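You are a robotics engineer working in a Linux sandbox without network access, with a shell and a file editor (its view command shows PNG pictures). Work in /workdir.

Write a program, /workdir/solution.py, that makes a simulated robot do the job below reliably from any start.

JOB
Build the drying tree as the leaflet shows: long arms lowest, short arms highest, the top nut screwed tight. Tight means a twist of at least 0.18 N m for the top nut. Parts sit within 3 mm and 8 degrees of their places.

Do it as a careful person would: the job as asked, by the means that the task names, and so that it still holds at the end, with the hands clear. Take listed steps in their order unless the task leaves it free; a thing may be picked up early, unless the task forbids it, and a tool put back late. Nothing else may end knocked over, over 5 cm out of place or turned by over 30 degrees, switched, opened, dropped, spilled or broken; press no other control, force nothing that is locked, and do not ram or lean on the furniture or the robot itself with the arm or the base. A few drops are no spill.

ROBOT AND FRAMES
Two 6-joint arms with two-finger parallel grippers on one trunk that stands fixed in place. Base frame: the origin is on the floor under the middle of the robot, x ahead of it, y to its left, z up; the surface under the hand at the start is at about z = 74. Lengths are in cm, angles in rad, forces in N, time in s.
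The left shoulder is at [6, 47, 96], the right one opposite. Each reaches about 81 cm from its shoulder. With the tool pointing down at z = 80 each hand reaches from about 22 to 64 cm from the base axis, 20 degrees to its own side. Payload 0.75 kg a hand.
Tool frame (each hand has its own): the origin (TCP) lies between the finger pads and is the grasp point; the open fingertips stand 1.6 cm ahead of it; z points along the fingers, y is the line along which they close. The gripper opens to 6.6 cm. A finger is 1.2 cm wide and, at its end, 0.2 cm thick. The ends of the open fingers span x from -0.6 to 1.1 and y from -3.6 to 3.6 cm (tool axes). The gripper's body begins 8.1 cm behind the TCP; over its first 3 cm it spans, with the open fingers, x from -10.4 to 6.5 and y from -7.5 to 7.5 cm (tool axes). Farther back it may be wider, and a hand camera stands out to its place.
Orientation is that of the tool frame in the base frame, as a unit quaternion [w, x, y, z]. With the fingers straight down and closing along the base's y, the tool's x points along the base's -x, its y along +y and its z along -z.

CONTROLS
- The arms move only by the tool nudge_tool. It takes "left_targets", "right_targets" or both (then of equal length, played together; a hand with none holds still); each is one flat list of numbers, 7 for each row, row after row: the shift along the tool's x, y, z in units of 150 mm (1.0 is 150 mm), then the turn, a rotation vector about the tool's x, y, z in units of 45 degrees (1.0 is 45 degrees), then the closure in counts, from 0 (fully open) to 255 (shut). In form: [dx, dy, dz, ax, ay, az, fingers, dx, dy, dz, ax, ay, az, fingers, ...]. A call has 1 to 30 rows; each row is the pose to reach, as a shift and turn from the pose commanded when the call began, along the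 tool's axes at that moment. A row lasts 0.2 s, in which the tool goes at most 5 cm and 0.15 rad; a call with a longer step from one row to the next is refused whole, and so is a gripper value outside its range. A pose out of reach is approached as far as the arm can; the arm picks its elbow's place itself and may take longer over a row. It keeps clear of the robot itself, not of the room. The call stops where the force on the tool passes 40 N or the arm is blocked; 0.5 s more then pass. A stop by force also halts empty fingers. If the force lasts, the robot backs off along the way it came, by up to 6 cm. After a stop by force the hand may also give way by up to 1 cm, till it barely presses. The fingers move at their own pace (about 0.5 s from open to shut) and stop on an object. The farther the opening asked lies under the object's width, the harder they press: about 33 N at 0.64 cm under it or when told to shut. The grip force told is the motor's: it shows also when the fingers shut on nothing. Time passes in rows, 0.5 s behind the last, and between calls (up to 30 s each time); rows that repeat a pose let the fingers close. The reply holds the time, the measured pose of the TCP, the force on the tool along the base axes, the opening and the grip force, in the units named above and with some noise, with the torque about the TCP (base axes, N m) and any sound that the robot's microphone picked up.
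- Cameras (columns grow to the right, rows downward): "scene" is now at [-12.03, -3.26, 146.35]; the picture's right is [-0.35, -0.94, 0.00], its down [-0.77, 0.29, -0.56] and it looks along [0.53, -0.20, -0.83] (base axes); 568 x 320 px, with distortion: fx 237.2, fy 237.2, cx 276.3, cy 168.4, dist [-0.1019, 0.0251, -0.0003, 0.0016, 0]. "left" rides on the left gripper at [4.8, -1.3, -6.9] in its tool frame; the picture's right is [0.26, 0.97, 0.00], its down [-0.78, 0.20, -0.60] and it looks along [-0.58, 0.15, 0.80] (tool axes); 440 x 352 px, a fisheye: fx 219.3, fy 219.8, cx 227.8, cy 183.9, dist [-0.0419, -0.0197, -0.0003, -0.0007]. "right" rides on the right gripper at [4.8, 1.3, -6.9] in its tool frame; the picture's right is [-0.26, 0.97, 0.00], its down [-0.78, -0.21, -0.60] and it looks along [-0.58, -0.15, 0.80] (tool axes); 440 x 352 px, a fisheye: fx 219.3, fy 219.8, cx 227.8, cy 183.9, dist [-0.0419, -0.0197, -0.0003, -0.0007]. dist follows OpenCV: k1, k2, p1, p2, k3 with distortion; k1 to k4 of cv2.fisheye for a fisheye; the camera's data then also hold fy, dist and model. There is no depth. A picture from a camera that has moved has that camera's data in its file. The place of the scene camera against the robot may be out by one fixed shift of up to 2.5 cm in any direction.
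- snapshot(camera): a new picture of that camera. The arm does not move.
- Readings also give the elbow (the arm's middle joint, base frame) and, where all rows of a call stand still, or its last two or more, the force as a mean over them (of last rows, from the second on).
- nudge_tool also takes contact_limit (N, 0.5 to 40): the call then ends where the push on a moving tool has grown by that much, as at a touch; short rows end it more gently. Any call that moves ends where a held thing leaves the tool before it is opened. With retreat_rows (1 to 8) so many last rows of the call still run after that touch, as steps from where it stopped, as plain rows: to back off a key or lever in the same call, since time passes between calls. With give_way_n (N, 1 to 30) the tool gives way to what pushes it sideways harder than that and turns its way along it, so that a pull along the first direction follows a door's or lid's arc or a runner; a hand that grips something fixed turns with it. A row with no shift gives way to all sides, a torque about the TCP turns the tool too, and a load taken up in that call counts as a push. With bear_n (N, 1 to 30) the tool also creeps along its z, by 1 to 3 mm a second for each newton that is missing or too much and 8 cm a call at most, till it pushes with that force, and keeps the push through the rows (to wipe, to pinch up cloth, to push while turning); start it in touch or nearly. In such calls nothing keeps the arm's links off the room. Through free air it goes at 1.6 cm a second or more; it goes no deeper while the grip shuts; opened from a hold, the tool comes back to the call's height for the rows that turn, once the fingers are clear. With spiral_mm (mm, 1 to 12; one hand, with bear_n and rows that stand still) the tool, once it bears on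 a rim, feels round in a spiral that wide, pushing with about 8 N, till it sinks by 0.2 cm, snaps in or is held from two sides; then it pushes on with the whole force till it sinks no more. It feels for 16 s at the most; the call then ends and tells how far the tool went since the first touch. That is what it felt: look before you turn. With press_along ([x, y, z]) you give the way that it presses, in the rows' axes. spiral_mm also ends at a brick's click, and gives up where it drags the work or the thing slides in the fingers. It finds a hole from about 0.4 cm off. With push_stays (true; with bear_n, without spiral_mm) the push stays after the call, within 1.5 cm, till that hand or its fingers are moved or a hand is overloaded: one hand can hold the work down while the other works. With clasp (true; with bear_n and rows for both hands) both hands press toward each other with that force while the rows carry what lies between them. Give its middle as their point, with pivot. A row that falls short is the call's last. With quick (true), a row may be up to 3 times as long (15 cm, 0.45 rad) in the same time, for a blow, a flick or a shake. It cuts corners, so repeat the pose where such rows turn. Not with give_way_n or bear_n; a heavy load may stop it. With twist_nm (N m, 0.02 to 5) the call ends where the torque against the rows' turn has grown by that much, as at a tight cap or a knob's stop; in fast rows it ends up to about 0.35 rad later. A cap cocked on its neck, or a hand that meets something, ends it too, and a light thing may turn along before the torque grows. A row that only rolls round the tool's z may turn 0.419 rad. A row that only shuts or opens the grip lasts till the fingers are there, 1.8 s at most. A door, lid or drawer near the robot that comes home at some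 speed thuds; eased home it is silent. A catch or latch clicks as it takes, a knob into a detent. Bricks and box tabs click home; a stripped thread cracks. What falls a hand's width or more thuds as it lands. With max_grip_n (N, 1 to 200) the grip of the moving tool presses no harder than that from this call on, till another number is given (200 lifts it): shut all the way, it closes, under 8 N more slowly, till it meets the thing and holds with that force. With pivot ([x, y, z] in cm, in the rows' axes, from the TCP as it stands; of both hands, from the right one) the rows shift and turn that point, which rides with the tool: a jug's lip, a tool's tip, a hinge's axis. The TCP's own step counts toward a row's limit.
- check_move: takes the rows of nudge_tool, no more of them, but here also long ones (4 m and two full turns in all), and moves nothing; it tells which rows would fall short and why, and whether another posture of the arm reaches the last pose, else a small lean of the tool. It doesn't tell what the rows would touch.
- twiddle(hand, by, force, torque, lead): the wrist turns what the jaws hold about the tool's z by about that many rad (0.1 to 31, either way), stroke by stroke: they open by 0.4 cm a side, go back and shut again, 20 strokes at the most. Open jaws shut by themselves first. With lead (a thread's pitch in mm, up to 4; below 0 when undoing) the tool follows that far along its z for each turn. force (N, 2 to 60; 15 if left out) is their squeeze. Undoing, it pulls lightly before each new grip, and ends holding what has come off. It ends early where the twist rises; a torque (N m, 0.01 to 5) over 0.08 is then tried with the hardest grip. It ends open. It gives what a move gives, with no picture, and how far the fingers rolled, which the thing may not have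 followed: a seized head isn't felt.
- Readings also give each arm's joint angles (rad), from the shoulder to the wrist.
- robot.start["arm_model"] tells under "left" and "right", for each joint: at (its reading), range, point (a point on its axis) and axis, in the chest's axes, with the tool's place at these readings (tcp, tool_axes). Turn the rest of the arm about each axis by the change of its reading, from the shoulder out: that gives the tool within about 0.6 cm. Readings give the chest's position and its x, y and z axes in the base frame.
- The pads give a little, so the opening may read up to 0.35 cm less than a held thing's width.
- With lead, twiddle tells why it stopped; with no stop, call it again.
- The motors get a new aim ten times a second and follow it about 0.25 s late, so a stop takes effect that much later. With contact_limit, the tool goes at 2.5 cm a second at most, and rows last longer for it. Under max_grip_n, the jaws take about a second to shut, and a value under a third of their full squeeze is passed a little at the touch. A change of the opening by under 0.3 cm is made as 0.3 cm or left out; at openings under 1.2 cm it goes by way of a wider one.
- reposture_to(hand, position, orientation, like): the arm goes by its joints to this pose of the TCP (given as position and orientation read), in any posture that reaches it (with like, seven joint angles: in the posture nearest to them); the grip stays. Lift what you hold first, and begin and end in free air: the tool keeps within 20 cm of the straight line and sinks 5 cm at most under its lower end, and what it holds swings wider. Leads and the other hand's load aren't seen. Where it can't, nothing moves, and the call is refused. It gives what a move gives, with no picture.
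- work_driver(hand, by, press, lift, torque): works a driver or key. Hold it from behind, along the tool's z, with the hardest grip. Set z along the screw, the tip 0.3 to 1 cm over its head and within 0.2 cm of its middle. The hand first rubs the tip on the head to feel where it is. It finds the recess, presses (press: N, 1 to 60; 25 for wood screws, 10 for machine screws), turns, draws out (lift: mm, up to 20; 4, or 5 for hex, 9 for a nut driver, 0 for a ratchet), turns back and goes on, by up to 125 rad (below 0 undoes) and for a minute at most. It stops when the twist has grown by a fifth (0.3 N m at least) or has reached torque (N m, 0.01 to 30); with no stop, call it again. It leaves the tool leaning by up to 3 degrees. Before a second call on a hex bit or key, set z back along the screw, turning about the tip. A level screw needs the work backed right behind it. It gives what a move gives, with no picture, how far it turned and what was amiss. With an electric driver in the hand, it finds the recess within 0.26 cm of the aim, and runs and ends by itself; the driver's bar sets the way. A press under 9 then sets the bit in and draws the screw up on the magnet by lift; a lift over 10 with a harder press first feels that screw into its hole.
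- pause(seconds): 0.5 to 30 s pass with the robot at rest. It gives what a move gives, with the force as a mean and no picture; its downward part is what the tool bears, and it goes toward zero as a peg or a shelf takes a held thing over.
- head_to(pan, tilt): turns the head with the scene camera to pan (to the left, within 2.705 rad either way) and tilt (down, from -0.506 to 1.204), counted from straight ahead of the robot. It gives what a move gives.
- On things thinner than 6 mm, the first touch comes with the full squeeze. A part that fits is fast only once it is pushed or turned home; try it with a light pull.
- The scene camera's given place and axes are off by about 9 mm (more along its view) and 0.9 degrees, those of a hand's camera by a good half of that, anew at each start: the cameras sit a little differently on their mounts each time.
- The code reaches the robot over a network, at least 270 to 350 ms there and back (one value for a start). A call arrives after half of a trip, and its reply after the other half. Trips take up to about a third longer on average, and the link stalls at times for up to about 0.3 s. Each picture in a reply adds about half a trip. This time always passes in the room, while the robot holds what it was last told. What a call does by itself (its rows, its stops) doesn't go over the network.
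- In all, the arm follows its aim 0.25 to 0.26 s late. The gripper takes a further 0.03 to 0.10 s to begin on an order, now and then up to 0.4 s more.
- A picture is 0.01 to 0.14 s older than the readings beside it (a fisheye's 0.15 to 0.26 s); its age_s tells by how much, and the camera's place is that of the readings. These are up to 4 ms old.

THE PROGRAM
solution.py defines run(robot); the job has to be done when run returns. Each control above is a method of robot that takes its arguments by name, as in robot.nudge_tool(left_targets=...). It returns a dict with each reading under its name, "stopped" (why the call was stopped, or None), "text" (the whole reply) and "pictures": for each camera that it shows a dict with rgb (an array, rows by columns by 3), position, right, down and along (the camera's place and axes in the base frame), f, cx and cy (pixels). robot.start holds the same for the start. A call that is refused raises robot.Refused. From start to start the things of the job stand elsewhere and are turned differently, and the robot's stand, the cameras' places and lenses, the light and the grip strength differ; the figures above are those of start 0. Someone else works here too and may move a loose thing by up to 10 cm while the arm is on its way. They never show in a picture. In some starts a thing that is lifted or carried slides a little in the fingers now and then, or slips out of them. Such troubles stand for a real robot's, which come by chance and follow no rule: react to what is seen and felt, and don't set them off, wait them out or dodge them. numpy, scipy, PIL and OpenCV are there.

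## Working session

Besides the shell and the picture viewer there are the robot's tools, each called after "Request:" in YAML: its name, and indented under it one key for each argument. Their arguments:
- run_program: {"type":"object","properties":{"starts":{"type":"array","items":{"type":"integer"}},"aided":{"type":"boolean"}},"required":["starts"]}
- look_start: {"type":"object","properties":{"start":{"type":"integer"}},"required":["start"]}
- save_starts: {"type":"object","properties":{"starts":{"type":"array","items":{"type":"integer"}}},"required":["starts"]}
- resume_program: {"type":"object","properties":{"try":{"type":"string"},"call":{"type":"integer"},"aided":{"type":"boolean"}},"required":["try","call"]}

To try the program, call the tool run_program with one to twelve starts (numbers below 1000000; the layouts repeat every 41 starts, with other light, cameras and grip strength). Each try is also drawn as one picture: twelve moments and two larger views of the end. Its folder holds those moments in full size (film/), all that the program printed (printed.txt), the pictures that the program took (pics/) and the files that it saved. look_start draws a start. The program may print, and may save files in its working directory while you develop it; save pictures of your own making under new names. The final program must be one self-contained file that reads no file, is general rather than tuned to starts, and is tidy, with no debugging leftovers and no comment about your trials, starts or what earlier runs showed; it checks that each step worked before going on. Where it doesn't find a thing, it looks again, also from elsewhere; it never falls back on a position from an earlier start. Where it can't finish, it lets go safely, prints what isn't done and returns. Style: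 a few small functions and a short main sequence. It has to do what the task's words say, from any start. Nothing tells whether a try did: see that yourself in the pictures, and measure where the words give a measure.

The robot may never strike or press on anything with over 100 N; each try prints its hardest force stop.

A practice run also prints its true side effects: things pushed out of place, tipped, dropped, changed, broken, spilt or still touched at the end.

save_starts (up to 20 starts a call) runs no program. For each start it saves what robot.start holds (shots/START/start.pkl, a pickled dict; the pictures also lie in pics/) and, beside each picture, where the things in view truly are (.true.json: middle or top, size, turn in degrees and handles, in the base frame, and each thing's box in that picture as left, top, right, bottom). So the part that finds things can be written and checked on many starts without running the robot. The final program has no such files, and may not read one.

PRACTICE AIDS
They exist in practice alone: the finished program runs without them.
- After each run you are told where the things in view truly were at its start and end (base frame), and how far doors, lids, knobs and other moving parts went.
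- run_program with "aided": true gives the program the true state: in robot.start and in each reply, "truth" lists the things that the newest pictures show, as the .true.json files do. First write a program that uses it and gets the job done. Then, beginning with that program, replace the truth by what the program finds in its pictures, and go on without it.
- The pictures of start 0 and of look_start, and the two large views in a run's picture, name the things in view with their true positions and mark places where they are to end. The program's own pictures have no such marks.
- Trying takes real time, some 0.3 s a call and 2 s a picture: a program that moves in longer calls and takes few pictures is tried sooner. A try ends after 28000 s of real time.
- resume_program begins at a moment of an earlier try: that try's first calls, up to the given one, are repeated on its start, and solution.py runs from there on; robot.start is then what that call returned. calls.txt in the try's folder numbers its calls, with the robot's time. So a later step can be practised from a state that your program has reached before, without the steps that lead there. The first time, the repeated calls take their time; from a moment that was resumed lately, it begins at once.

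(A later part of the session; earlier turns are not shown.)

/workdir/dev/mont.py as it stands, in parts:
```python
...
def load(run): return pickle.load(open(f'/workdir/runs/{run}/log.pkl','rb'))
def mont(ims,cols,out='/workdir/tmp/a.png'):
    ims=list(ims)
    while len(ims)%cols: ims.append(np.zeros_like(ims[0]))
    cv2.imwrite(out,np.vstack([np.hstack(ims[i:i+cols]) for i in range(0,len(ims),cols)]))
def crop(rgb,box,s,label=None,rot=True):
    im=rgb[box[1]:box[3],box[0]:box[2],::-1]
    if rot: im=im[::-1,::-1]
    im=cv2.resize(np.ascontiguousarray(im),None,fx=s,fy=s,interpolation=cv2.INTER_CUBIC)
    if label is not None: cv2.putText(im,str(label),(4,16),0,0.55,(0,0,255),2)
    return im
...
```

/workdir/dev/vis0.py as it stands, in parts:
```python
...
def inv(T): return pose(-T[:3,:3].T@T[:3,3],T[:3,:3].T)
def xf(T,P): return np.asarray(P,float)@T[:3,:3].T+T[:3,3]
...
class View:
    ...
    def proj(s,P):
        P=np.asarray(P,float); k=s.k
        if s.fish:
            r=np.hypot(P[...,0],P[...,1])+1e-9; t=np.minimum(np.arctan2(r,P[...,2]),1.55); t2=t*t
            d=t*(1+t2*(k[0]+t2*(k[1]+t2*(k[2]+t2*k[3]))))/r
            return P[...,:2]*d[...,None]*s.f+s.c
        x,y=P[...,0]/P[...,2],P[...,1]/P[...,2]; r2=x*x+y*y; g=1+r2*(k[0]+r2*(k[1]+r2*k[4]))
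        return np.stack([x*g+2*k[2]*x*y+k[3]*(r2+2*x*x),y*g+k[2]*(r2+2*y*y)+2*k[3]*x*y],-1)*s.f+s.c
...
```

```bash
cd /workdir && cat dev/e5.py dev/logbot.py dev/mont.py && cat dev/vis0.py
```

```text
def camera_pose(p):
    u,_,v=np.linalg.svd(np.c_[p['right'],p['down'],p['along']]); return pose(p['position'],u@v)
SURVEY=[((30,58,95),0.5,-0.3,0),((50,48,95),0.3,-0.1,0.2),((38,40,97),-1.0,0.3,-0.2),((33,27,94),0.2,-0.35,0.1),((54,27,94),-0.2,-0.15,-0.25),
        ((45,30,96),1.3,0.1,0),((44,12,95),-0.7,0.25,0.15),((28,5,94),-1.1,-0.1,-0.2),((30,16,100),0.0,0.3,0.3)]
def run(robot):
    robot=LogRobot(robot); hands=[Hand(robot,s) for s in ('left','right')]
    def go(h,p,az,pi,ro):
        T=looking(p,az,pi,ro); T=T if h.side=='left' else MIRROR['left']@T@MIRROR['left']
        q=joints_for(h.side,T); assert joint_room(q)>0,(p,q); h.follow([q])
    for h in hands: go(h,(22,68,98),0.9,0,0)
    robot.head_to(pan=0.,tilt=0.9); robot.snapshot(camera='scene')
    for h in hands:
        for s in SURVEY: go(h,*s); robot.snapshot(camera=h.side)
        go(h,(28,55,98),0.5,0,0)
    robot.save()


class LogRobot:
    def __init__(s, r): s.r = r; s.start = r.start; s.Refused = r.Refused; s.log = []
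    def __getattr__(s, name):
        def f(**k):
            r = getattr(s.r, name)(**k); s.log.append((name, k, r)); return r
        return f
    def save(s):
        import pickle; pickle.dump(s.log, open('log.pkl', 'wb')); pickle.dump(s.start, open('start.pkl', 'wb'))
import sys,pickle,cv2,numpy as np
def load(run): return pickle.load(open(f'/workdir/runs/{run}/log.pkl','rb'))
def mont(ims,cols,out='/workdir/tmp/a.png'):
    ims=list(ims)
    while len(ims)%cols: ims.append(np.zeros_like(ims[0]))
    cv2.imwrite(out,np.vstack([np.hstack(ims[i:i+cols]) for i in range(0,len(ims),cols)]))
def crop(rgb,box,s,label=None,rot=True):
    im=rgb[box[1]:box[3],box[0]:box[2],::-1]
    if rot: im=im[::-1,::-1]
    im=cv2.resize(np.ascontiguousarray(im),None,fx=s,fy=s,interpolation=cv2.INTER_CUBIC)
    if label is not None: cv2.putText(im,str(label),(4,16),0,0.55,(0,0,255),2)
    return im
if __name__=='__main__':
    L=load(sys.argv[1]); idx=[int(x) for x in sys.argv[2].split(',')]; box=[int(x) for x in sys.argv[3].split(',')]
    mont([crop(list(L[i-1][2]['pictures'].values())[0]['rgb'],box,float(sys.argv[4]),i) for i in idx],int(sys.argv[5]))
import numpy as np, cv2, pickle
from scipy.spatial.transform import Rotation as Rot
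from scipy.optimize import least_squares
def RV(v): return cv2.Rodrigues(np.asarray(v,float))[0]
def rv(R): return Rot.from_matrix(R).as_rotvec()
def Rz(a): return RV([0,0,a])
def Ry(a): return RV([0,a,0])
def Rx(a): return RV([a,0,0])
def pose(p=(0,0,0),R=np.eye(3)):
    T=np.eye(4); T[:3,:3]=R; T[:3,3]=p; return T
def inv(T): return pose(-T[:3,:3].T@T[:3,3],T[:3,:3].T)
def xf(T,P): return np.asarray(P,float)@T[:3,:3].T+T[:3,3]
def tw(x): return pose(x[:3],RV(x[3:6]))
def untw(T): return np.r_[T[:3,3],rv(T[:3,:3])]
def quat_R(q): return Rot.from_quat([q[1],q[2],q[3],q[0]]).as_matrix()
class View:
    def __init__(s,pic):
        s.pic=pic; s.rgb=pic['rgb']; R=np.c_[pic['right'],pic['down'],pic['along']]
        u,_,v=np.linalg.svd(R); s.T=pose(pic['position'],u@v)
        s.f=np.array([pic['f'],pic['fy']]); s.c=np.array([pic['cx'],pic['cy']]); s.k=np.array(pic['dist'],float); s.fish=pic['model']=='fisheye'
        s.img=cv2.GaussianBlur(s.rgb.astype(np.float32),(0,0),0.6)
    def proj(s,P):
        P=np.asarray(P,float); k=s.k
        if s.fish:
            r=np.hypot(P[...,0],P[...,1])+1e-9; t=np.minimum(np.arctan2(r,P[...,2]),1.55); t2=t*t
            d=t*(1+t2*(k[0]+t2*(k[1]+t2*(k[2]+t2*k[3]))))/r
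            return P[...,:2]*d[...,None]*s.f+s.c
        x,y=P[...,0]/P[...,2],P[...,1]/P[...,2]; r2=x*x+y*y; g=1+r2*(k[0]+r2*(k[1]+r2*k[4]))
        return np.stack([x*g+2*k[2]*x*y+k[3]*(r2+2*x*x),y*g+k[2]*(r2+2*y*y)+2*k[3]*x*y],-1)*s.f+s.c
    def rays(s,uv):
        uv=np.asarray(uv,float).reshape(-1,1,2); K=np.array([[s.f[0],0,s.c[0]],[0,s.f[1],s.c[1]],[0,0,1]])
        x=(cv2.fisheye.undistortPoints(uv,K,s.k) if s.fish else cv2.undistortPoints(uv,K,s.k))[:,0]
        v=np.c_[x,np.ones(len(x))]; return v/np.linalg.norm(v,axis=1)[:,None]
def ngon(n,r=1.): 
    a=(np.arange(n)+.5)*2*np.pi/n; return np.c_[np.cos(a),np.sin(a)]*r/(np.cos(np.pi/n) if n<12 else (1+np.cos(np.pi/n))/2)
def loft(rings,T=np.eye(4),solid=True,only=None):
    """rings: list of (z, Nx2 ccw polygon). returns planes, edges(a,b,n1,n2,smooth)"""
    V=[xf(T,np.c_[p,np.full(len(p),z)]) for z,p in rings]; n=len(V[0]); ax=T[:3,2]
    side=[]
    for a,b in zip(V,V[1:]):
        N=np.cross(np.roll(a,-1,0)-a,b-a); side.append(N/np.linalg.norm(N,axis=1)[:,None])
    pl=[np.r_[-ax,-ax@V[0][0]],np.r_[ax,ax@V[-1][0]]]+[np.r_[N[i],N[i]@a[i]] for N,a in zip(side,V) for i in range(n)]
    E=[]
    for j,a in enumerate(V):
        lo=side[j-1] if j else np.tile(-ax,(n,1)); hi=side[j] if j<len(side) else np.tile(ax,(n,1))
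        for i in range(n): E.append((a[i],a[(i+1)%n],lo[i],hi[i],0))
    for j,N in enumerate(side):
        for i in range(n): E.append((V[j][i],V[j+1][i],N[i-1],N[i],int(n>=12)))
    return np.array(pl),E
def outline(poly,z,up=1,T=np.eye(4)):
    a=xf(T,np.c_[poly,np.full(len(poly),z)]); n=T[:3,2]*up
    return None,[(a[i],a[(i+1)%len(a)],n,n,0) for i in range(len(a))]
class Model:
    def __init__(s,parts,counts=None,step=0.2):
        s.solids=[p for p,_ in parts if p is not None]; E=[e for _,es in parts for e in es]
        s.counts=counts or [max(1,int(np.linalg.norm(e[1]-e[0])/step)) for e in E]
        rows=[np.r_[a+(b-a)*(i+.5)/n,(b-a)/np.linalg.norm(b-a),n1,n2,sm] for (a,b,n1,n2,sm),n in zip(E,s.counts) for i in range(n)]
        A=np.array(rows); s.P,s.D,s.N1,s.N2,s.smooth=A[:,:3],A[:,3:6],A[:,6:9],A[:,9:12],A[:,12]>0
    def hides(s,P,C,eps=0.02):
        h=np.zeros(len(P),bool)
        for pl in s.solids:
            a=P@pl[:,:3].T-pl[:,3]+eps; b=pl[:,:3]@C-pl[:,3]+eps
            with np.errstate(all='ignore'): t=a/(a-b)
            t0=np.where(a>0,np.where(b>0,2,t),0).max(1); t1=np.where((a<=0)&(b>0),t,1).min(1)
            h|=t0<t1
        return h
    def visible(s,C):
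        v=C-s.P; f1=(v*s.N1).sum(1)>0; f2=(v*s.N2).sum(1)>0
        i=np.flatnonzero(np.where(s.smooth,f1^f2,f1|f2)); i=i[~s.hides(s.P[i],C)]
        return i,(f1^f2)[i]
def measure(view,M,T,rng,dark=45):
    i,sil=M.visible(inv(T)[:3,3]); P=xf(T,M.P[i]); uv=view.proj(P); d=view.proj(xf(T,M.P[i]+0.01*M.D[i]))-uv
    d/=np.linalg.norm(d,axis=1)[:,None]+1e-12; n=np.c_[-d[:,1],d[:,0]]
    o=np.arange(-rng-1,rng+1.01,0.5); prof=0
    for w in (-1,0,1):
        m=(uv[:,None]+o[None,:,None]*n[:,None]+w*d[:,None]).astype(np.float32)
        prof=prof+cv2.remap(view.img,m[...,0],m[...,1],cv2.INTER_LINEAR)/3
    g=np.linalg.norm(prof[:,2:]-prof[:,:-2],axis=2); oo=o[1:-1]
    pk=(g[:,1:-1]>=g[:,2:])&(g[:,1:-1]>=g[:,:-2])
    sc=np.sqrt(g[:,1:-1])*pk*np.exp(-.5*(oo[1:-1]/(rng*.8))**2); k=sc.argmax(1)+1; r=np.arange(len(k))
    a,b,c=g[r,k-1],g[r,k],g[r,k+1]; off=oo[k]+0.25*(a-c)/np.minimum(a-2*b+c,-1e-6)
    ok=(sc.max(1)>0)&(b>7)&(prof.max(2).min(1)>-1)&(uv[:,0]>3)&(uv[:,1]>3)&(uv[:,0]<view.rgb.shape[1]-4)&(uv[:,1]<view.rgb.shape[0]-4)
    if dark: ok&=prof.max(2).min(1)>dark
    return i[ok],(uv+off[:,None]*n)[ok],n[ok],np.minimum(b[ok]/25,1)
def fit(view,M,T,rngs=(8,6,4,3,2,1.5,1.5),dark=45):
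    for rng in rngs:
        i,q,n,w=measure(view,M,T,rng,dark); c=M.P.mean(0); C=pose(c)
        f=lambda x: np.r_[((view.proj(xf(T@C@tw(x)@inv(C),M.P[i]))-q)*n).sum(1)*w,x*[1,1,1,10,10,10]*.5]
        r=least_squares(f,np.zeros(6),loss='cauchy',f_scale=max(.3,rng/5),max_nfev=6); T=T@C@tw(r.x)@inv(C)
    return T,len(i),np.median(abs(r.fun))
def draw(view,items,box=None,s=4):
    if box is None:
        uv=np.vstack([view.proj(xf(T,M.P)) for M,T in items]); c=np.clip((uv.min(0)+uv.max(0))/2,60,[380,292]); h=60
        box=[int(c[0]-h),int(c[1]-h),int(c[0]-h)+2*h,int(c[1]-h)+2*h]
    im=cv2.resize(view.rgb[box[1]:box[3],box[0]:box[2],::-1],None,fx=s,fy=s,interpolation=cv2.INTER_CUBIC)
    for M,T in items:
        i,_=M.visible(inv(T)[:3,3])
        for u,v in (view.proj(xf(T,M.P[i]))-box[:2]+.5)*s-.5: cv2.circle(im,(int(round(u*4)),int(round(v*4))),3,(0,0,255),-1,cv2.LINE_AA,2)
    return im
def sq(a,b=None,c=(0,0)): b=a if b is None else b; return np.array([[a,b],[-a,b],[-a,-b],[a,-b]])/2+c
def hub(R=2.95,H=2.0,c=1.24,h=0.95,d=2.0,counts=None):
    return Model([loft([(0,ngon(8,R)),(H,ngon(8,R))]),outline(sq(c),H)]+[outline(sq(h,c=p),H) for p in ((d,0),(0,d),(-d,0),(0,-d))],counts)
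def arm(L=18.6,w=1.2,h=1.2,p=0.9,pl=1.9,px=0.6,ch=0.2,cl=0.3,tl=0.8,th=0.8,tw_=1.2,counts=None):
    return Model([loft([(0,sq(L,w,(L/2-px,0))),(h,sq(L,w,(L/2-px,0)))]),loft([(-pl,sq(p-2*ch)),(cl-pl,sq(p)),(0.03,sq(p))]),loft([(h-.03,sq(tl,tw_,(L-px-tl/2,0))),(h+th,sq(tl,tw_,(L-px-tl/2,0)))])],counts)
def post(r=1.3,H=8.0,top=12.3,p=1.2,ch=.1,cl=.15,counts=None):
    return Model([loft([(0,ngon(32,r)),(H,ngon(32,r))]),loft([(H-.03,sq(p)),(top-cl,sq(p)),(top,sq(p-2*ch))])],counts)
def foot(R=8.,D=1.2,r=1.3,H=3.2,top=5.8,p=1.2,ch=.1,cl=.15,counts=None):
    return Model([loft([(0,ngon(64,R)),(D,ngon(64,R))]),loft([(D-.03,ngon(32,r)),(H,ngon(32,r))]),loft([(H-.03,sq(p)),(top-cl,sq(p)),(top,sq(p-2*ch))])],counts)
def bundle(fn,par,free,obs,dark=45,its=4,rng=1.5):
    """obs: list of (view,T). refine free params and poses"""
    par=dict(par); Ts=[T for _,T in obs]
    for it in range(its):
        M=fn(**par); ms=[measure(v,M,T,rng+(its-1-it)*.5,dark) for (v,_),T in zip(obs,Ts)]; nf=len(free); cache={}
        def f(x):
            key=tuple(x[:nf])
            if key not in cache: cache[key]=fn(**{**par,**{k:par[k]+x[j] for j,k in enumerate(free)}},counts=M.counts)
            m=cache[key]
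            return np.concatenate([((v.proj(xf(T@tw(x[nf+6*j:nf+6*j+6]),m.P[i]))-q)*n).sum(1)*w for j,((v,_),T,(i,q,n,w)) in enumerate(zip(obs,Ts,ms))]+[x*.3])
        r=least_squares(f,np.zeros(nf+6*len(obs)),loss='cauchy',f_scale=.3,max_nfev=8)
        for j,k in enumerate(free): par[k]+=r.x[j]
        Ts=[T@tw(r.x[nf+6*j:nf+6*j+6]) for j,T in enumerate(Ts)]
    return par,Ts,np.median(abs(r.fun))
def coarse(view,M,T,chan,R=45):
    """image-plane search (camera rotation) on silhouette edges of a colour channel"""
    i,sil=M.visible(inv(T)[:3,3]); i=i[sil]; uv=view.proj(xf(T,M.P[i])); d=view.proj(xf(T,M.P[i]+0.01*M.D[i]))-uv; d/=np.linalg.norm(d,axis=1)[:,None]
    g=cv2.GaussianBlur(chan.astype(np.float32),(0,0),2); gx=cv2.Sobel(g,-1,1,0); gy=cv2.Sobel(g,-1,0,1); best=(-1,)
    for du in range(-R,R+1,2):
        for dv in range(-R,R+1,2):
            u=np.clip(uv[:,0]+du,0,g.shape[1]-1).astype(int); v=np.clip(uv[:,1]+dv,0,g.shape[0]-1).astype(int)
            s=np.sqrt(abs(gx[v,u]*d[:,1]-gy[v,u]*d[:,0])).mean()
            if s>best[0]: best=(s,du,dv)
    c=uv.mean(0); a,b=view.rays([c,c+best[1:]]); return pose(R=RV(np.cross(a,b)))@T
```

```bash
cd /workdir && cat dev/c6.py dev/c9.py dev/c2.py dev/c3.py; ls start0/pics runs/009_start2 runs/009_start2/pics
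```

```text
import sys; sys.path.insert(0,'/workdir/dev')
from vis0 import *; from mont import load,mont
np.set_printoptions(suppress=True,linewidth=160,precision=4)
S=[pickle.load(open(f'shots/{s}/start.pkl','rb')) for s in range(44)]
MT={}
for h in ('left','right'):
    Ms=[inv(pose(d[h+'_position'],quat_R(d[h+'_orientation'])))@View(d['pictures'][h]).T for d in S]
    MT[h]=tw(np.mean([untw(m) for m in Ms],0)); print(h,untw(MT[h]),np.std([untw(m) for m in Ms],0)); 
    print('   lens',np.std([[d['pictures'][h][k] for k in('f','fy','cx','cy')] for d in S],0))
print('scene lens',np.std([[d['pictures']['scene'][k] for k in('f','fy','cx','cy')] for d in S],0))
def pts(par,w):
    D,A,B,C=par.reshape(4,3); out=[];t=[]
    for s in (1,-1):
        for a,b,n in ((A,D,14),(A,B,5),(B,C,20)):
            f=(np.arange(n)+1)/(n+1); out.append(((a+(b-a)*f[:,None])+[0,w/2,0])*[1,s,1]); t.append(np.tile((b-a)*[1,s,1],(n,1)))
    return np.vstack(out),np.vstack(t)
def meas(v,h,x,par,w,rng):
    P,t=pts(par,w); G=inv(MT[h]@tw(x)); uv=v.proj(xf(G,P)); d=v.proj(xf(G,P+.01*t))-uv; d/=np.linalg.norm(d,axis=1)[:,None]; n=np.c_[-d[:,1],d[:,0]]
    sg=np.tile(np.r_[np.ones(14),-np.ones(25)],2)*np.r_[np.ones(39),-np.ones(39)]; n=n*-sg[:,None]
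    o=np.arange(-rng-1,rng+1.01,.5); m=(uv[:,None]+o[None,:,None]*n[:,None]).astype(np.float32)
    lin=(v.img.max(2)/255)**2.2
    prof=cv2.remap(lin,m[...,0],m[...,1],cv2.INTER_LINEAR); g=(prof[:,2:]-prof[:,:-2])
    sc=g/(prof[:,:-2]+.1); k=np.clip(sc.argmax(1),2,g.shape[1]-3); r=np.arange(len(k))
    for _ in range(2): k=np.clip(k+np.sign(g[r,k+1]-g[r,k-1]).astype(int)*(np.maximum(g[r,k+1],g[r,k-1])>g[r,k]),1,g.shape[1]-2)
    a,b,c=g[r,k-1],g[r,k],g[r,k+1]; off=o[1:-1][k]+.25*(a-c)/np.minimum(a-2*b+c,-1e-6)
    return uv+off[:,None]*n,n,(b>.03)*1.
def res(v,h,x,par,w,m): return ((v.proj(xf(inv(MT[h]@tw(x)),pts(par,w)[0]))-m[0])*m[1]).sum(1)*m[2]
def one(v,h,par,w,x=None):
    if x is None:
        best=None; dark=cv2.GaussianBlur((v.img.max(2)<55).astype(np.float32),(0,0),1.5); P,t=pts(par,w)
        G=inv(MT[h]); uv=v.proj(xf(G,P)); d=v.proj(xf(G,P+.01*t))-uv; d/=np.linalg.norm(d,axis=1)[:,None]; n=np.c_[-d[:,1],d[:,0]]
        n=n*-(np.tile(np.r_[np.ones(14),-np.ones(25)],2)*np.r_[np.ones(39),-np.ones(39)])[:,None]
        X=np.stack(np.meshgrid(*[np.arange(-1.2,1.21,.12)]*3),-1).reshape(-1,3); U=v.proj(xf(G,P)[None]-X[:,None])
        g=lambda U: dark[np.clip(U[...,1],0,351).astype(int),np.clip(U[...,0],0,439).astype(int)]
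        x=np.r_[X[(g(U-3*n)-g(U+3*n)).sum(1).argmax()],0,0,0]
    for rng in (6,4,2.5,2):
        m=meas(v,h,x,par,w,rng); r=least_squares(lambda x:np.r_[res(v,h,x,par,w,m),x[3:]*30],x,loss='cauchy',f_scale=rng/5); x=r.x
    return x,m,np.median(abs(r.fun))
par=np.array([[2.2,1.9,-2],[.6,0,1.6],[-.4,0,1.6],[-2.2,.4,-4]],float).ravel()
# init from clicked points
L=load('007_start3'); V=lambda i:View(L[i-1][2]['pictures']['right']); x0=np.array([-.17,0,.1,0,0,0])
cl={(18,-1):[(100,195),(156.5,159),(164.5,176),(150,280)],(18,1):[(400,143),(306.5,122),(308.5,144),(368,280)],(22,-1):[(130,185),(188,150),(196,169),(186,280)],(22,1):[(370,155),(271,129),(274,150),(317,280)]}
def f(p):
    Q=p.reshape(4,3); o=[]
    for (i,s),c in cl.items():
        v=V(i); w=6.6 if i==18 else 3.5; P=xf(inv(MT['right']@tw(x0)),(Q+[0,w/2,0])*[1,s,1]); ray=v.rays(c)
        o+=list((v.proj(P[1:3])-c[1:3]).ravel())
        for a,b in ((1,0),(2,3)): n=np.cross(P[a],P[b]); o.append(220*ray[b]@n/np.linalg.norm(n))
    return np.r_[o,(Q[0,2]+1.5)*20,(Q[3,2]+3.5)*20]
r=least_squares(f,par); par=r.x; print(par.reshape(4,3),abs(r.fun).max())
obs=[]
for run in ('007_start3','007_start44'):
    L=load(run)
    for h,i0 in (('left',4),('right',18)): obs.append((h,[(View(L[i0-1+2*k][2]['pictures'][h]),w) for k,w in enumerate((6.6,5.047,3.494,1.94))]))
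xs=[one(vs[0][0],h,par,6.6)[0] for h,vs in obs]
for rng in (4,3,2,2):
    ms=[[meas(v,h,x,par,w,rng) for v,w in vs] for (h,vs),x in zip(obs,xs)]
    def f(z): return np.r_[np.concatenate([res(v,h,z[12+6*j:18+6*j],z[:12],w,m) for j,(h,vs) in enumerate(obs) for (v,w),m in zip(vs,ms[j])]),(z[12:].reshape(-1,6)*[1,1,1,40,40,40]).ravel(),(z[2]+1.5)*20,(z[11]+3.5)*20]
    r=least_squares(f,np.r_[par,np.ravel(xs)],loss='cauchy',f_scale=.5); par=r.x[:12]; xs=r.x[12:].reshape(-1,6)
print(par.reshape(4,3),np.median(abs(r.fun)),np.percentile(abs(r.fun),90)); print(xs)
for h in ('left','right'):
    o=[one(View(d['pictures'][h]),h,par,6.6) for d in S]; X=np.array([untw(MT[h]@tw(a[0])@inv(MT[h])@pose(MT[h][:3,3]))-np.r_[MT[h][:3,3],0,0,0] for a in o])
    print(h,'mean',X.mean(0),'sd',X.std(0),'max',abs(X).max(0),'err',np.percentile([a[2] for a in o],[50,100]))
import sys; sys.path.insert(0,'/workdir/dev')
exec(open('/workdir/dev/base0.py').read())
from vis0 import *; from mont import load,mont
L=load('006_start17')
def V(i): return View(list(L[i-1][2]['pictures'].values())[0])
def toppost(r=1.3,H=7.5,S=9.5,top=10.9,p=1.2,t=.35,counts=None):
    return Model([loft([(0,ngon(32,r)),(H,ngon(32,r))]),loft([(H,sq(p)),(S,sq(p))]),loft([(S,ngon(16,t)),(top,ngon(16,t))])],counts)
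def circ(r,z,n=48): return outline(ngon(n,r),z)
def dish(R=7.1,H=1.7,Ri=6.5,r=1.9,ri=1.4,h=1.7,B=.3,R0=7.0,counts=None):
    a=loft([(0,ngon(48,R0)),(H,ngon(48,R))]); b=loft([(B,ngon(32,r)),(h,ngon(32,r))])
    return Model([(None,a[1]),(loft([(0,ngon(48,R0)),(B,ngon(48,R0))])[0],[]),b,circ(Ri,H),circ(ri,h,32)],counts)
def nut(r=1.1,h=2.0,R=1.7,H=3.2,top=3.7,rt=1.25,counts=None):
    return Model([loft([(0,ngon(24,r)),(h,ngon(24,r))]),loft([(h,ngon(32,R)),(H,ngon(32,R)),(top,ngon(32,rt))])],counts)
ims=[]
wood=lambda f:f[...,0]-f[...,2]; green=lambda f:f[...,1]-(f[...,0]+f[...,2])/2
def go(fn,par,free,items,chan,dark=45,R=45,s=3):
    obs=[]
    for i,W in items:
        v=V(i); best=None
        for w in W:
            T=coarse(v,fn(**par),inv(v.T)@w,chan(v.img),R); T,n,e=fit(v,fn(**par),T,dark=dark)
            if best is None or e<best[0]: best=(e,T)
        obs.append((v,best[1]))
    par,Ts,e=bundle(fn,par,free,obs,dark=dark,its=7); print(fn.__name__,{k:round(float(x),3) for k,x in par.items()},round(e,3))
    for (v,_),T in zip(obs,Ts):
        M=fn(**par); uv=v.proj(xf(T,M.P)); h=int(max(np.ptp(uv,axis=0))/2+8); c=np.clip((uv.min(0)+uv.max(0))/2,h,[440-h,352-h]).astype(int)
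        ims.append(cv2.resize(draw(v,[(M,T)],[c[0]-h,c[1]-h,c[0]+h,c[1]+h],s=int(np.ceil(200/h))),(400,400),interpolation=cv2.INTER_AREA))
def aw(c,yaw,L,rolls): return [pose(c,Rz(np.radians(yaw))@Rx(r))@pose([-(L/2-.6),0,-.05]) for r in rolls]
P=dict(L=15.6,w=1.2,h=1.2,p=.9,pl=1.9,px=.6,ch=.2,cl=.3,tl=.8,th=.8,tw_=1.2)
go(arm,P,['w','h','p','pl','px','ch','cl','tl','th','tw_'],[(39,aw([32.7,-.8,74.6],69,15.6,(1.57,-1.57)))],wood)
go(post,dict(r=1.3,H=8.,top=12.3,p=1.2,ch=.05,cl=.1),['H','r','p'],[(i,[pose([52.9,-14.3,74],Rz(np.radians(-112)))]) for i in (22,24)],lambda f:f[...,0]-.5*f[...,2],R=35)
go(toppost,dict(r=1.3,H=7.5,S=9.5,top=10.9,p=1.2,t=.35),['H','S','r','p','t'],[(i,[pose([66.2,-14.3,74],Rz(np.radians(-117)))]) for i in (27,29)],lambda f:f[...,0]-.5*f[...,2],R=25)
go(dish,dict(R=7.1,H=1.7,Ri=6.5,r=1.9,ri=1.4,h=1.7,B=.3,R0=7.),['H','Ri','r','ri','h','B','R0'],[(i,[pose([55.8,30.4,74])]) for i in (46,48)],green)
go(nut,dict(r=1.1,h=2.,R=1.7,H=3.2,top=3.7,rt=1.25),['r','h','H','top','rt'],[(i,[pose([51.7,-43.8,74])]) for i in (14,16,18)],green,R=55)
mont(ims,5)
import sys; sys.path.insert(0,'/workdir/dev')
exec(open('/workdir/dev/base0.py').read())
from vis0 import *; from mont import load,mont
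np.set_printoptions(suppress=True,linewidth=160)
M=hub(c=1.24,h=.93,d=2.06)
for run in ('007_start3','007_start44'):
    L=load(run); data=[]
    H=[t for t in L[0][2]['truth'] if t['name']=='hub']
    for i in range(40,len(L)):
        if L[i][0]!='snapshot': continue
        h=L[i][1]['camera']; v=View(L[i][2]['pictures'][h]); r=L[i-1][2]
        Ws=[pose(np.array(t['centre'])-[0,0,1],Rz(np.radians(t['yaw']))) for t in H]
        W=min(Ws,key=lambda W: np.linalg.norm(v.proj((inv(v.T)@W)[:3,3])-v.c))
        f=v.img; T=coarse(v,M,inv(v.T)@W,f[...,1]-(f[...,0]+f[...,2])/2); T,n,e=fit(v,M,T,dark=0)
        data.append((i,h,np.array(r[h+'_joint angles']),pose(r[h+'_position'],quat_R(r[h+'_orientation'])),v.T,W,T,e,L[i-1][1].get('cmd')))
    pickle.dump(data,open(f'tmp/{run}.pkl','wb'))
import sys; sys.path.insert(0,'/workdir/dev')
exec(open('/workdir/dev/base0.py').read())
from vis0 import *; from mont import load,mont
np.set_printoptions(suppress=True,linewidth=160,precision=2)
for run in ('007_start3','007_start44'):
  D=pickle.load(open(f'tmp/{run}.pkl','rb'))
  for hand in ('right','left'):
    d=[x for x in D if x[1]==hand and x[0]<119 and x[7]<.3]
    def f(x):
        out=[]
        for i,h,q,Tt,Tc,W,T,e,c in d:
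            dq=np.insert(x[:6],2,0); p,R=fk(h,q); p2,R2=fk(h,q+dq); C=pose(p2,R2)@inv(pose(p,R))@Tc@tw(x[6:12])
            E=inv(W)@C@T; out.append(np.r_[W[:3,:3]@E[:3,3],W[:3,:3]@rv(E[:3,:3])*20])
        return np.r_[np.ravel(out),x[:6]*2,x[6:9]*.3,x[9:12]*15]
    r=least_squares(f,np.zeros(12),loss='soft_l1',f_scale=.3); res=r.fun[:-12].reshape(-1,6)*[1,1,1,2.86,2.86,2.86]; r0=f(np.zeros(12))[:-12].reshape(-1,6)*[1,1,1,2.86,2.86,2.86]
    print(run,hand,len(d),'dq deg',np.degrees(r.x[:6]),'cam',r.x[6:9],np.degrees(r.x[9:]))
    print('  before rms',np.sqrt((r0**2).mean(0)),'after',np.sqrt((res**2).mean(0)),'max',abs(res).max(0))
L=load('007_start3'); D={x[0]:x for x in pickle.load(open('tmp/007_start3.pkl','rb'))}
r0=L[117][2]; c0=None; d0=D[118]
for i in range(119,len(L)):
    if L[i][0]=='nudge_tool':
        c=L[i][1]['cmd']['right'][0]; c0=c-[.1,0,0] if c0 is None else c0
        s=f"cmd {c-c0} read {np.array(L[i][2]['right_position'])-r0['right_position']} F {np.array(L[i][2]['right_mean force'])}"
        if i+1 in D:
            x=D[i+1]; g=lambda x:(x[5]@inv(x[6])@inv(x[4])@x[3])[:3,3]; s+=f" vis {g(x)-g(d0)}"
        print(s)
runs/009_start2:
calls.txt
film
film.png
log.pkl
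pics
printed.txt
solution.py
start.pkl

runs/009_start2/pics:
000_left.json
000_left.png
000_right.json
000_right.png
000_scene.json
000_scene.png
007_scene.json
007_scene.png
009_left.json
009_left.png
012_left.json
012_left.png
014_left.json
014_left.png
017_left.json
017_left.png
019_left.json
019_left.png
022_left.json
022_left.png
025_left.json
025_left.png
027_left.json
027_left.png
030_left.json
030_left.png
034_right.json
034_right.png
036_right.json
036_right.png
039_right.json
039_right.png
041_right.json
041_right.png
044_right.json
044_right.png
047_right.json
047_right.png
050_right.json
050_right.png
052_right.json
052_right.png
055_right.json
055_right.png

start0/pics:
000_left.json
000_left.png
000_right.json
000_right.png
000_scene.json
000_scene.png
```

View /workdir/start0/pics/000_scene.png

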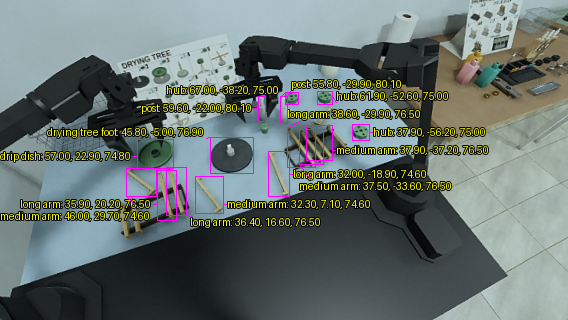

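```bash
cd /workdir && python3 -c "
import sys; sys.path.insert(0,'dev')
from mont import *
L=load('009_start17')
ims=[crop(list(r['pictures'].values())[0]['rgb'],(0,0,440,352),1,i) for i,(n,k,r) in enumerate(L) if n=='snapshot' and k['camera']!='scene']
mont(ims[6:18],4)
print(L[-1][2].keys()); print(L[-1][2]['text']); print(L[-2][2].keys())
for t in L[6][2]['truth']: print(t)
"; cat runs/009_start17/printed.txt | head -20
```

```text
dict_keys(['stopped', 'text', 'clock', 'left_position', 'left_orientation', 'left_force', 'left_torque', 'left_grip_width', 'left_grip_force', 'left_joint angles', 'left_elbow', 'right_position', 'right_orientation', 'right_force', 'right_torque', 'right_grip_width', 'right_grip_force', 'right_joint angles', 'right_elbow', "right joints allow a turn about the tool's z of", 'chest position', 'chest axes', 'head pan, tilt', 'truth', 'pictures'])
clock: 87.5
left_position: [27.8, 54.62, 97.58]
left_orientation: [-0.006, -0.248, 0.969, -0.014]
left_force: [3.8, 0.5, 1.8]
left_torque: [-0.04, 0.1, 0.08]
left_grip_width: 6.6
left_grip_force: 0.1
left_joint angles: [-0.361, -0.37, 0.0, 2.231, 0.028, 1.299, 0.131]
left_elbow: [1.0, 45.11, 126.1]
right_position: [28.07, -54.63, 97.7]
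right_orientation: [-0.003, 0.248, 0.969, 0.013]
right_force: [3.9, -0.4, 0.8]
right_torque: [-0.02, 0.09, -0.05]
right_grip_width: 6.6
right_grip_force: 0.1
right_joint angles: [-0.356, -0.368, 0.0, 2.225, 0.028, 1.293, 0.136]
right_elbow: [1.1, -45.2, 126.11]
right joints allow a turn about the tool's z of: [2.793, -3.142]
chest position: [0.01, 0.0, 95.99]
chest axes: [[1.0, 0.0, 0.0], [0.0, 1.0, 0.0], [0.0, 0.0, 1.0]]
head pan, tilt: [0.0, 0.901]
dict_keys(['stopped', 'text', 'taken', 'truth', 'pictures'])
{'name': 'drying tree foot', 'centre': [50.3, 6.7, 76.9], 'size': [16.0, 16.0, 5.8], 'yaw': -90.0, 'tilt': 0, 'foot_top_z': [74.0, 79.8]}
{'name': 'drip dish', 'centre': [55.8, 30.4, 74.8], 'size': [14.2, 14.2, 1.7], 'yaw': -84.0, 'tilt': 0, 'foot_top_z': [74.0, 75.7]}
{'name': 'post', 'centre': [52.9, -14.3, 80.1], 'size': [2.6, 2.6, 12.3], 'yaw': -112.0, 'tilt': 0, 'foot_top_z': [74.0, 86.3]}
{'name': 'hub', 'centre': [63.8, -39.1, 75.0], 'size': [5.9, 5.9, 2.0], 'yaw': -174.0, 'tilt': 0, 'foot_top_z': [74.0, 76.0]}
{'name': 'long arm', 'centre': [33.7, 29.8, 76.5], 'size': [18.6, 1.2, 3.9], 'yaw': 0.0, 'tilt': 0, 'foot_top_z': [74.6, 78.5]}
{'name': 'long arm', 'centre': [38.8, -17.6, 76.5], 'size': [18.6, 1.2, 3.9], 'yaw': -3.0, 'tilt': 0, 'foot_top_z': [74.6, 78.5]}
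{'name': 'long arm', 'centre': [33.6, 33.4, 76.5], 'size': [18.6, 1.2, 3.9], 'yaw': 0.0, 'tilt': 0, 'foot_top_z': [74.6, 78.5]}
{'name': 'long arm', 'centre': [29.0, -10.9, 74.6], 'size': [18.6, 1.2, 3.9], 'yaw': 15.0, 'tilt': 90, 'foot_top_z': [74.0, 75.2]}
{'name': 'post', 'centre': [59.4, -16.5, 80.1], 'size': [2.6, 2.6, 12.3], 'yaw': -81.0, 'tilt': 0, 'foot_top_z': [74.0, 86.3]}
{'name': 'hub', 'centre': [70.2, -27.2, 75.0], 'size': [5.9, 5.9, 2.0], 'yaw': -147.0, 'tilt': 0, 'foot_top_z': [74.0, 76.0]}
{'name': 'medium arm', 'centre': [32.1, 36.9, 76.5], 'size': [15.6, 1.2, 3.9], 'yaw': 0.0, 'tilt': 0, 'foot_top_z': [74.6, 78.5]}
{'name': 'medium arm', 'centre': [32.7, -0.8, 74.6], 'size': [15.6, 1.2, 3.9], 'yaw': 69.0, 'tilt': 90, 'foot_top_z': [74.0, 75.2]}
{'name': 'medium arm', 'centre': [32.1, 40.5, 76.5], 'size': [15.6, 1.2, 3.9], 'yaw': 0.0, 'tilt': 0, 'foot_top_z': [74.6, 78.5]}
{'name': 'medium arm', 'centre': [46.5, -18.4, 74.6], 'size': [15.6, 1.2, 3.9], 'yaw': -92.0, 'tilt': 90, 'foot_top_z': [74.0, 75.2]}
{'name': 'threaded top post', 'centre': [66.2, -14.3, 79.5], 'size': [2.6, 2.6, 10.9], 'yaw': -117.0, 'tilt': 0, 'foot_top_z': [74.0, 84.9]}
{'name': 'hub', 'centre': [48.1, -34.8, 75.0], 'size': [5.9, 5.9, 2.0], 'yaw': -67.0, 'tilt': 0, 'foot_top_z': [74.0, 76.0]}
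```

View /workdir/tmp/a.png

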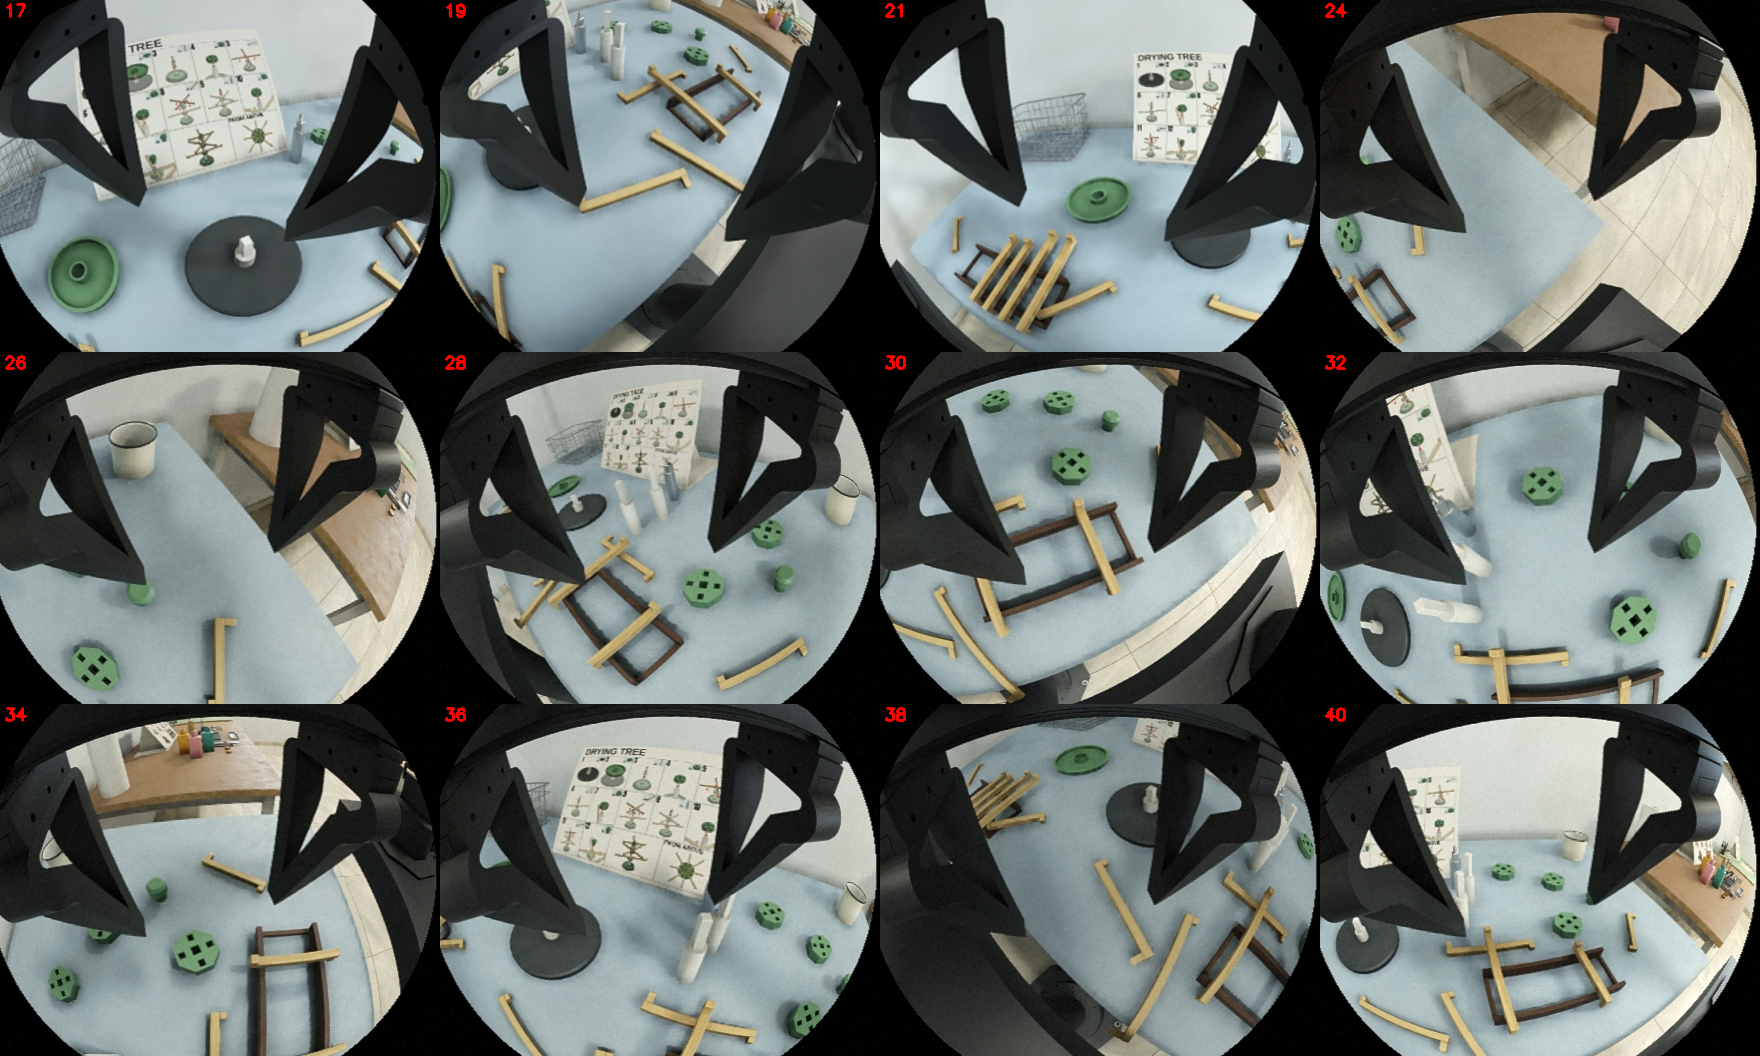

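```bash
cd /workdir && cat > tmp/t.py <<'E'
import json,glob,numpy as np,pickle
for s in range(41):
    T={}
    for f in glob.glob(f'shots/{s}/**/*.true.json',recursive=True):
        d=json.load(open(f)); d=d if isinstance(d,list) else d.get('things',d)
        for t in d: T[(t['name'],tuple(t['centre']))]=t
    out=[]
    for nm in ('drying tree foot','drip dish','post','threaded top post','hub'):
        o=[]
        for (n,c),t in T.items():
            if n==nm:
                l,r=np.hypot(c[0]-6,c[1]-47),np.hypot(c[0]-6,c[1]+47); o.append(f"{'L' if l<r else 'R'}{min(l,r):.0f}({c[0]:.0f},{c[1]:.0f})")
        out.append(' '.join(o))
    print(s,' | '.join(out))
E
python3 tmp/t.py
```

```text
0 R58(46,-5) | L56(57,23) | R59(60,-22) R53(56,-30) | R62(64,-26) | R62(67,-38) R56(62,-53) R33(38,-56)
1 R58(41,-1) | L59(58,20) | R51(51,-22) R63(63,-20) | R55(60,-37) | L71(62,4) R70(75,-34) R45(49,-35)
2 R52(42,-10) | L56(54,18) | R49(51,-28) R43(45,-29) | R49(55,-43) | R58(58,-20) R25(26,-62) R42(47,-40)
3 R65(51,-0) | L50(51,26) | R63(59,-13) R48(48,-24) | R40(44,-33) | R43(27,-10) R49(43,-15) R59(64,-34)
4 L56(50,12) | L47(52,42) | R60(54,-10) R67(63,-11) | R53(54,-24) | R53(46,-12) L49(28,3) R24(27,-36)
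5 R51(38,-7) | L56(51,14) | R46(48,-28) R61(60,-19) | R45(45,-23) | R64(56,-7) R66(71,-33) R44(49,-38)
6 R50(33,-5) | L50(50,22) | R61(60,-18) R54(57,-29) | R61(65,-30) | R50(56,-38) R41(45,-34) R23(29,-49)
7 L53(37,4) | L50(51,26) | R54(47,-12) R54(54,-22) | R49(48,-20) | R36(42,-51) R53(58,-37) R39(45,-40)
8 R59(45,-3) | L58(58,20) | R59(58,-19) R53(50,-18) | R51(55,-31) | R65(68,-29) R68(61,-8) R48(54,-39)
9 R55(41,-5) | L60(58,18) | R55(56,-24) R54(57,-32) | R45(49,-32) | R44(44,-24) R53(59,-44) R41(47,-44)
10 R58(46,-5) | L59(60,23) | R53(52,-20) R62(64,-26) | R52(58,-40) | R47(44,-20) R44(49,-36) R65(63,-15)
11 R64(53,-4) | L53(55,25) | R62(64,-25) R62(65,-29) | R57(61,-35) | R42(48,-53) R51(52,-25) R47(52,-35)
12 L53(41,7) | L52(55,30) | R71(68,-11) R51(52,-24) | R72(71,-17) | L67(56,3) R57(60,-28) R48(34,-8)
13 R59(47,-6) | L59(57,17) | R49(48,-21) R65(65,-20) | R55(60,-35) | R44(46,-28) R69(73,-30) R29(35,-46)
14 L55(42,6) | L51(53,28) | R52(46,-14) R61(54,-10) | R63(62,-18) | L66(59,8) R48(49,-25) R70(59,-2)
15 R51(36,-5) | L62(57,12) | R64(61,-15) R56(60,-35) | R62(64,-27) | R71(63,-5) R59(64,-53) R46(52,-52)
16 R54(41,-6) | L48(50,28) | R59(58,-20) R41(42,-28) | R44(50,-48) | R62(57,-11) R52(50,-20) R49(53,-60)
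17 L60(50,7) | L52(56,30) | R57(53,-14) R61(59,-16) | R69(66,-14) | R58(64,-39) R67(70,-27) R44(48,-35)
18 R57(46,-7) | L60(60,20) | R62(63,-22) R50(54,-34) | R66(69,-28) | R52(53,-24) R42(48,-44) R63(69,-38)
19 R56(50,-12) | L55(52,17) | R50(53,-30) R49(54,-38) | R53(59,-44) | R51(32,-4) R41(45,-33) R53(58,-57)
20 R59(50,-8) | L61(56,13) | R53(54,-25) R57(61,-32) | R46(51,-40) | R45(34,-12) R68(74,-44) R37(41,-58)
21 R55(47,-11) | L64(58,10) | R44(49,-38) R58(61,-27) | R56(62,-45) | R49(52,-30) R70(62,-5) R42(48,-46)
22 L52(37,5) | L63(66,27) | R57(48,-9) R64(61,-16) | R42(46,-35) | R68(60,-5) R50(56,-43) R48(49,-26)
23 R48(36,-9) | L69(58,2) | R60(63,-30) R61(66,-38) | R53(59,-52) | R47(50,-31) R60(60,-22) R43(49,-52)
24 L64(50,1) | L57(56,20) | R60(58,-17) R65(64,-17) | R70(73,-25) | R53(50,-16) R50(52,-28) R57(63,-45)
25 R50(42,-12) | L68(61,7) | R57(55,-18) R60(63,-28) | R54(56,-26) | R67(66,-17) R54(59,-37) R65(71,-44)
26 L54(47,12) | L55(58,31) | R64(55,-6) R69(63,-8) | R56(52,-15) | R64(65,-24) R25(31,-46) L50(28,2)
27 R60(54,-11) | L57(57,21) | R68(65,-14) R49(50,-24) | R57(62,-37) | L70(60,3) R52(39,-7) R47(51,-35)
28 L54(40,4) | L52(58,38) | R63(52,-4) R65(62,-14) | R58(54,-14) | R57(62,-41) R50(49,-22) R37(42,-38)
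29 R52(41,-8) | L56(54,18) | R53(54,-24) R52(55,-30) | R52(57,-35) | R67(54,-1) R41(46,-36) R56(62,-46)
30 L65(51,0) | L64(64,22) | R60(58,-15) R61(61,-22) | R64(69,-36) | R52(52,-22) R33(36,-59) R49(52,-31)
31 R50(40,-11) | L50(54,34) | R63(64,-22) R56(56,-22) | R51(57,-42) | R61(57,-13) R47(49,-29) R41(47,-42)
32 L61(48,3) | L47(50,32) | R60(54,-10) R68(63,-10) | R53(48,-14) | R52(56,-34) L46(27,6) R48(48,-25)
33 L59(44,2) | L56(56,22) | R58(54,-14) R51(55,-35) | R43(48,-35) | R54(53,-21) R53(59,-47) R63(69,-41)
34 L63(48,0) | L43(49,44) | R50(48,-20) R58(58,-21) | R53(56,-28) | R46(26,-6) R45(50,-42) R59(63,-34)
35 R54(44,-9) | L60(55,13) | R56(57,-24) R62(63,-24) | R55(60,-36) | R68(61,-8) R56(62,-46) R39(44,-54)
36 R47(42,-16) | L54(53,20) | R60(58,-18) R57(61,-32) | R52(58,-46) | R66(58,-7) R47(52,-39) R43(49,-50)
37 R55(43,-6) | L52(51,22) | R50(48,-20) R42(47,-37) | R56(59,-29) | R35(41,-46) R64(70,-42) R52(58,-40)
38 L62(51,4) | L55(56,25) | R57(57,-21) R63(64,-20) | R52(51,-20) | R65(60,-11) R47(51,-34) R71(74,-28)
39 R58(48,-7) | L61(64,27) | R68(68,-19) R52(54,-27) | R67(71,-28) | R66(62,-12) L71(64,6) R51(56,-39)
40 R53(42,-8) | L60(60,20) | R64(61,-14) R50(53,-31) | R49(51,-27) | R71(63,-4) R53(58,-39) R42(48,-41)
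```

```bash
cd /workdir && cat > tmp/t.py <<'E'
import sys; sys.path.insert(0,'/workdir/dev')
from vis0 import *; from mont import *
np.set_printoptions(suppress=True,linewidth=160,precision=2)
H=np.zeros((300,300)); H2=np.zeros((300,300)); ims=[]; tabs=[]
for s in range(44):
    d=pickle.load(open(f'shots/{s}/start.pkl','rb'))
    for h in ('left','right'):
        v=View(d['pictures'][h]); g=np.stack(np.meshgrid(np.arange(24,66,.25),np.arange(-55,55,.25),[74.]),-1).reshape(-1,3)
        P=xf(inv(v.T),g); uv=v.proj(P); ok=(P[:,2]>.5*np.linalg.norm(P,axis=1))&(uv>2).all(1)&(uv<[437,349]).all(1); c=v.img[uv[ok,1].astype(int),uv[ok,0].astype(int)]
        t=np.median(c[c.max(1)>70],0); tabs.append(t)
        L=np.log((c+8)/(t+8)); a=L[:,0]-L[:,2]; b=L[:,1]-(L[:,0]+L[:,2])/2; l=L.mean(1)
        H+=np.histogram2d(b,a,300,[[-.4,.8],[-.4,1.4]])[0]; H2+=np.histogram2d(l,a,300,[[-2.5,.7],[-.4,1.4]])[0]
        if h=='right': ims.append(cv2.resize(crop(v.rgb,(0,0,440,352),1,s),None,fx=.4,fy=.4,interpolation=cv2.INTER_AREA))
tabs=np.array(tabs); print(tabs.min(0),tabs.max(0),np.log(tabs[:,0]/tabs[:,2]).min(),np.log(tabs[:,0]/tabs[:,2]).max())
f=lambda H:cv2.applyColorMap(np.uint8(np.log1p(H[::-1])/np.log1p(H.max())*255),cv2.COLORMAP_JET)
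mont(ims,9); a=cv2.imread('tmp/a.png'); b=np.hstack([f(H),f(H2)]); b=cv2.resize(b,None,fx=2,fy=2,interpolation=cv2.INTER_NEAREST)
for x in np.arange(-.4,1.4,.2):
    for o in (0,600): cv2.putText(b,f'{x:.1f}',(int((x+.4)/1.8*600)+o,595),0,.4,(255,255,255)); cv2.line(b,(int((x+.4)/1.8*600)+o,580),(int((x+.4)/1.8*600)+o,600),(255,255,255))
for y in np.arange(-.4,.8,.1): cv2.putText(b,f'-{y:.1f}',(0,int(600-(y+.4)/1.2*600)+4),0,.4,(255,255,255))
for y in np.arange(-2.5,.7,.25): cv2.putText(b,f'-{y:.2f}',(600,int(600-(y+2.5)/3.2*600)+4),0,.4,(255,255,255))
cv2.imwrite('tmp/a.png',np.vstack([a,np.pad(b,((0,0),(0,a.shape[1]-1200),(0,0)))]))
E
python3 tmp/t.py
```

```text
[108.44 120.45 123.71] [177.52 200.3  208.49] -0.32438543 0.00018547245
```

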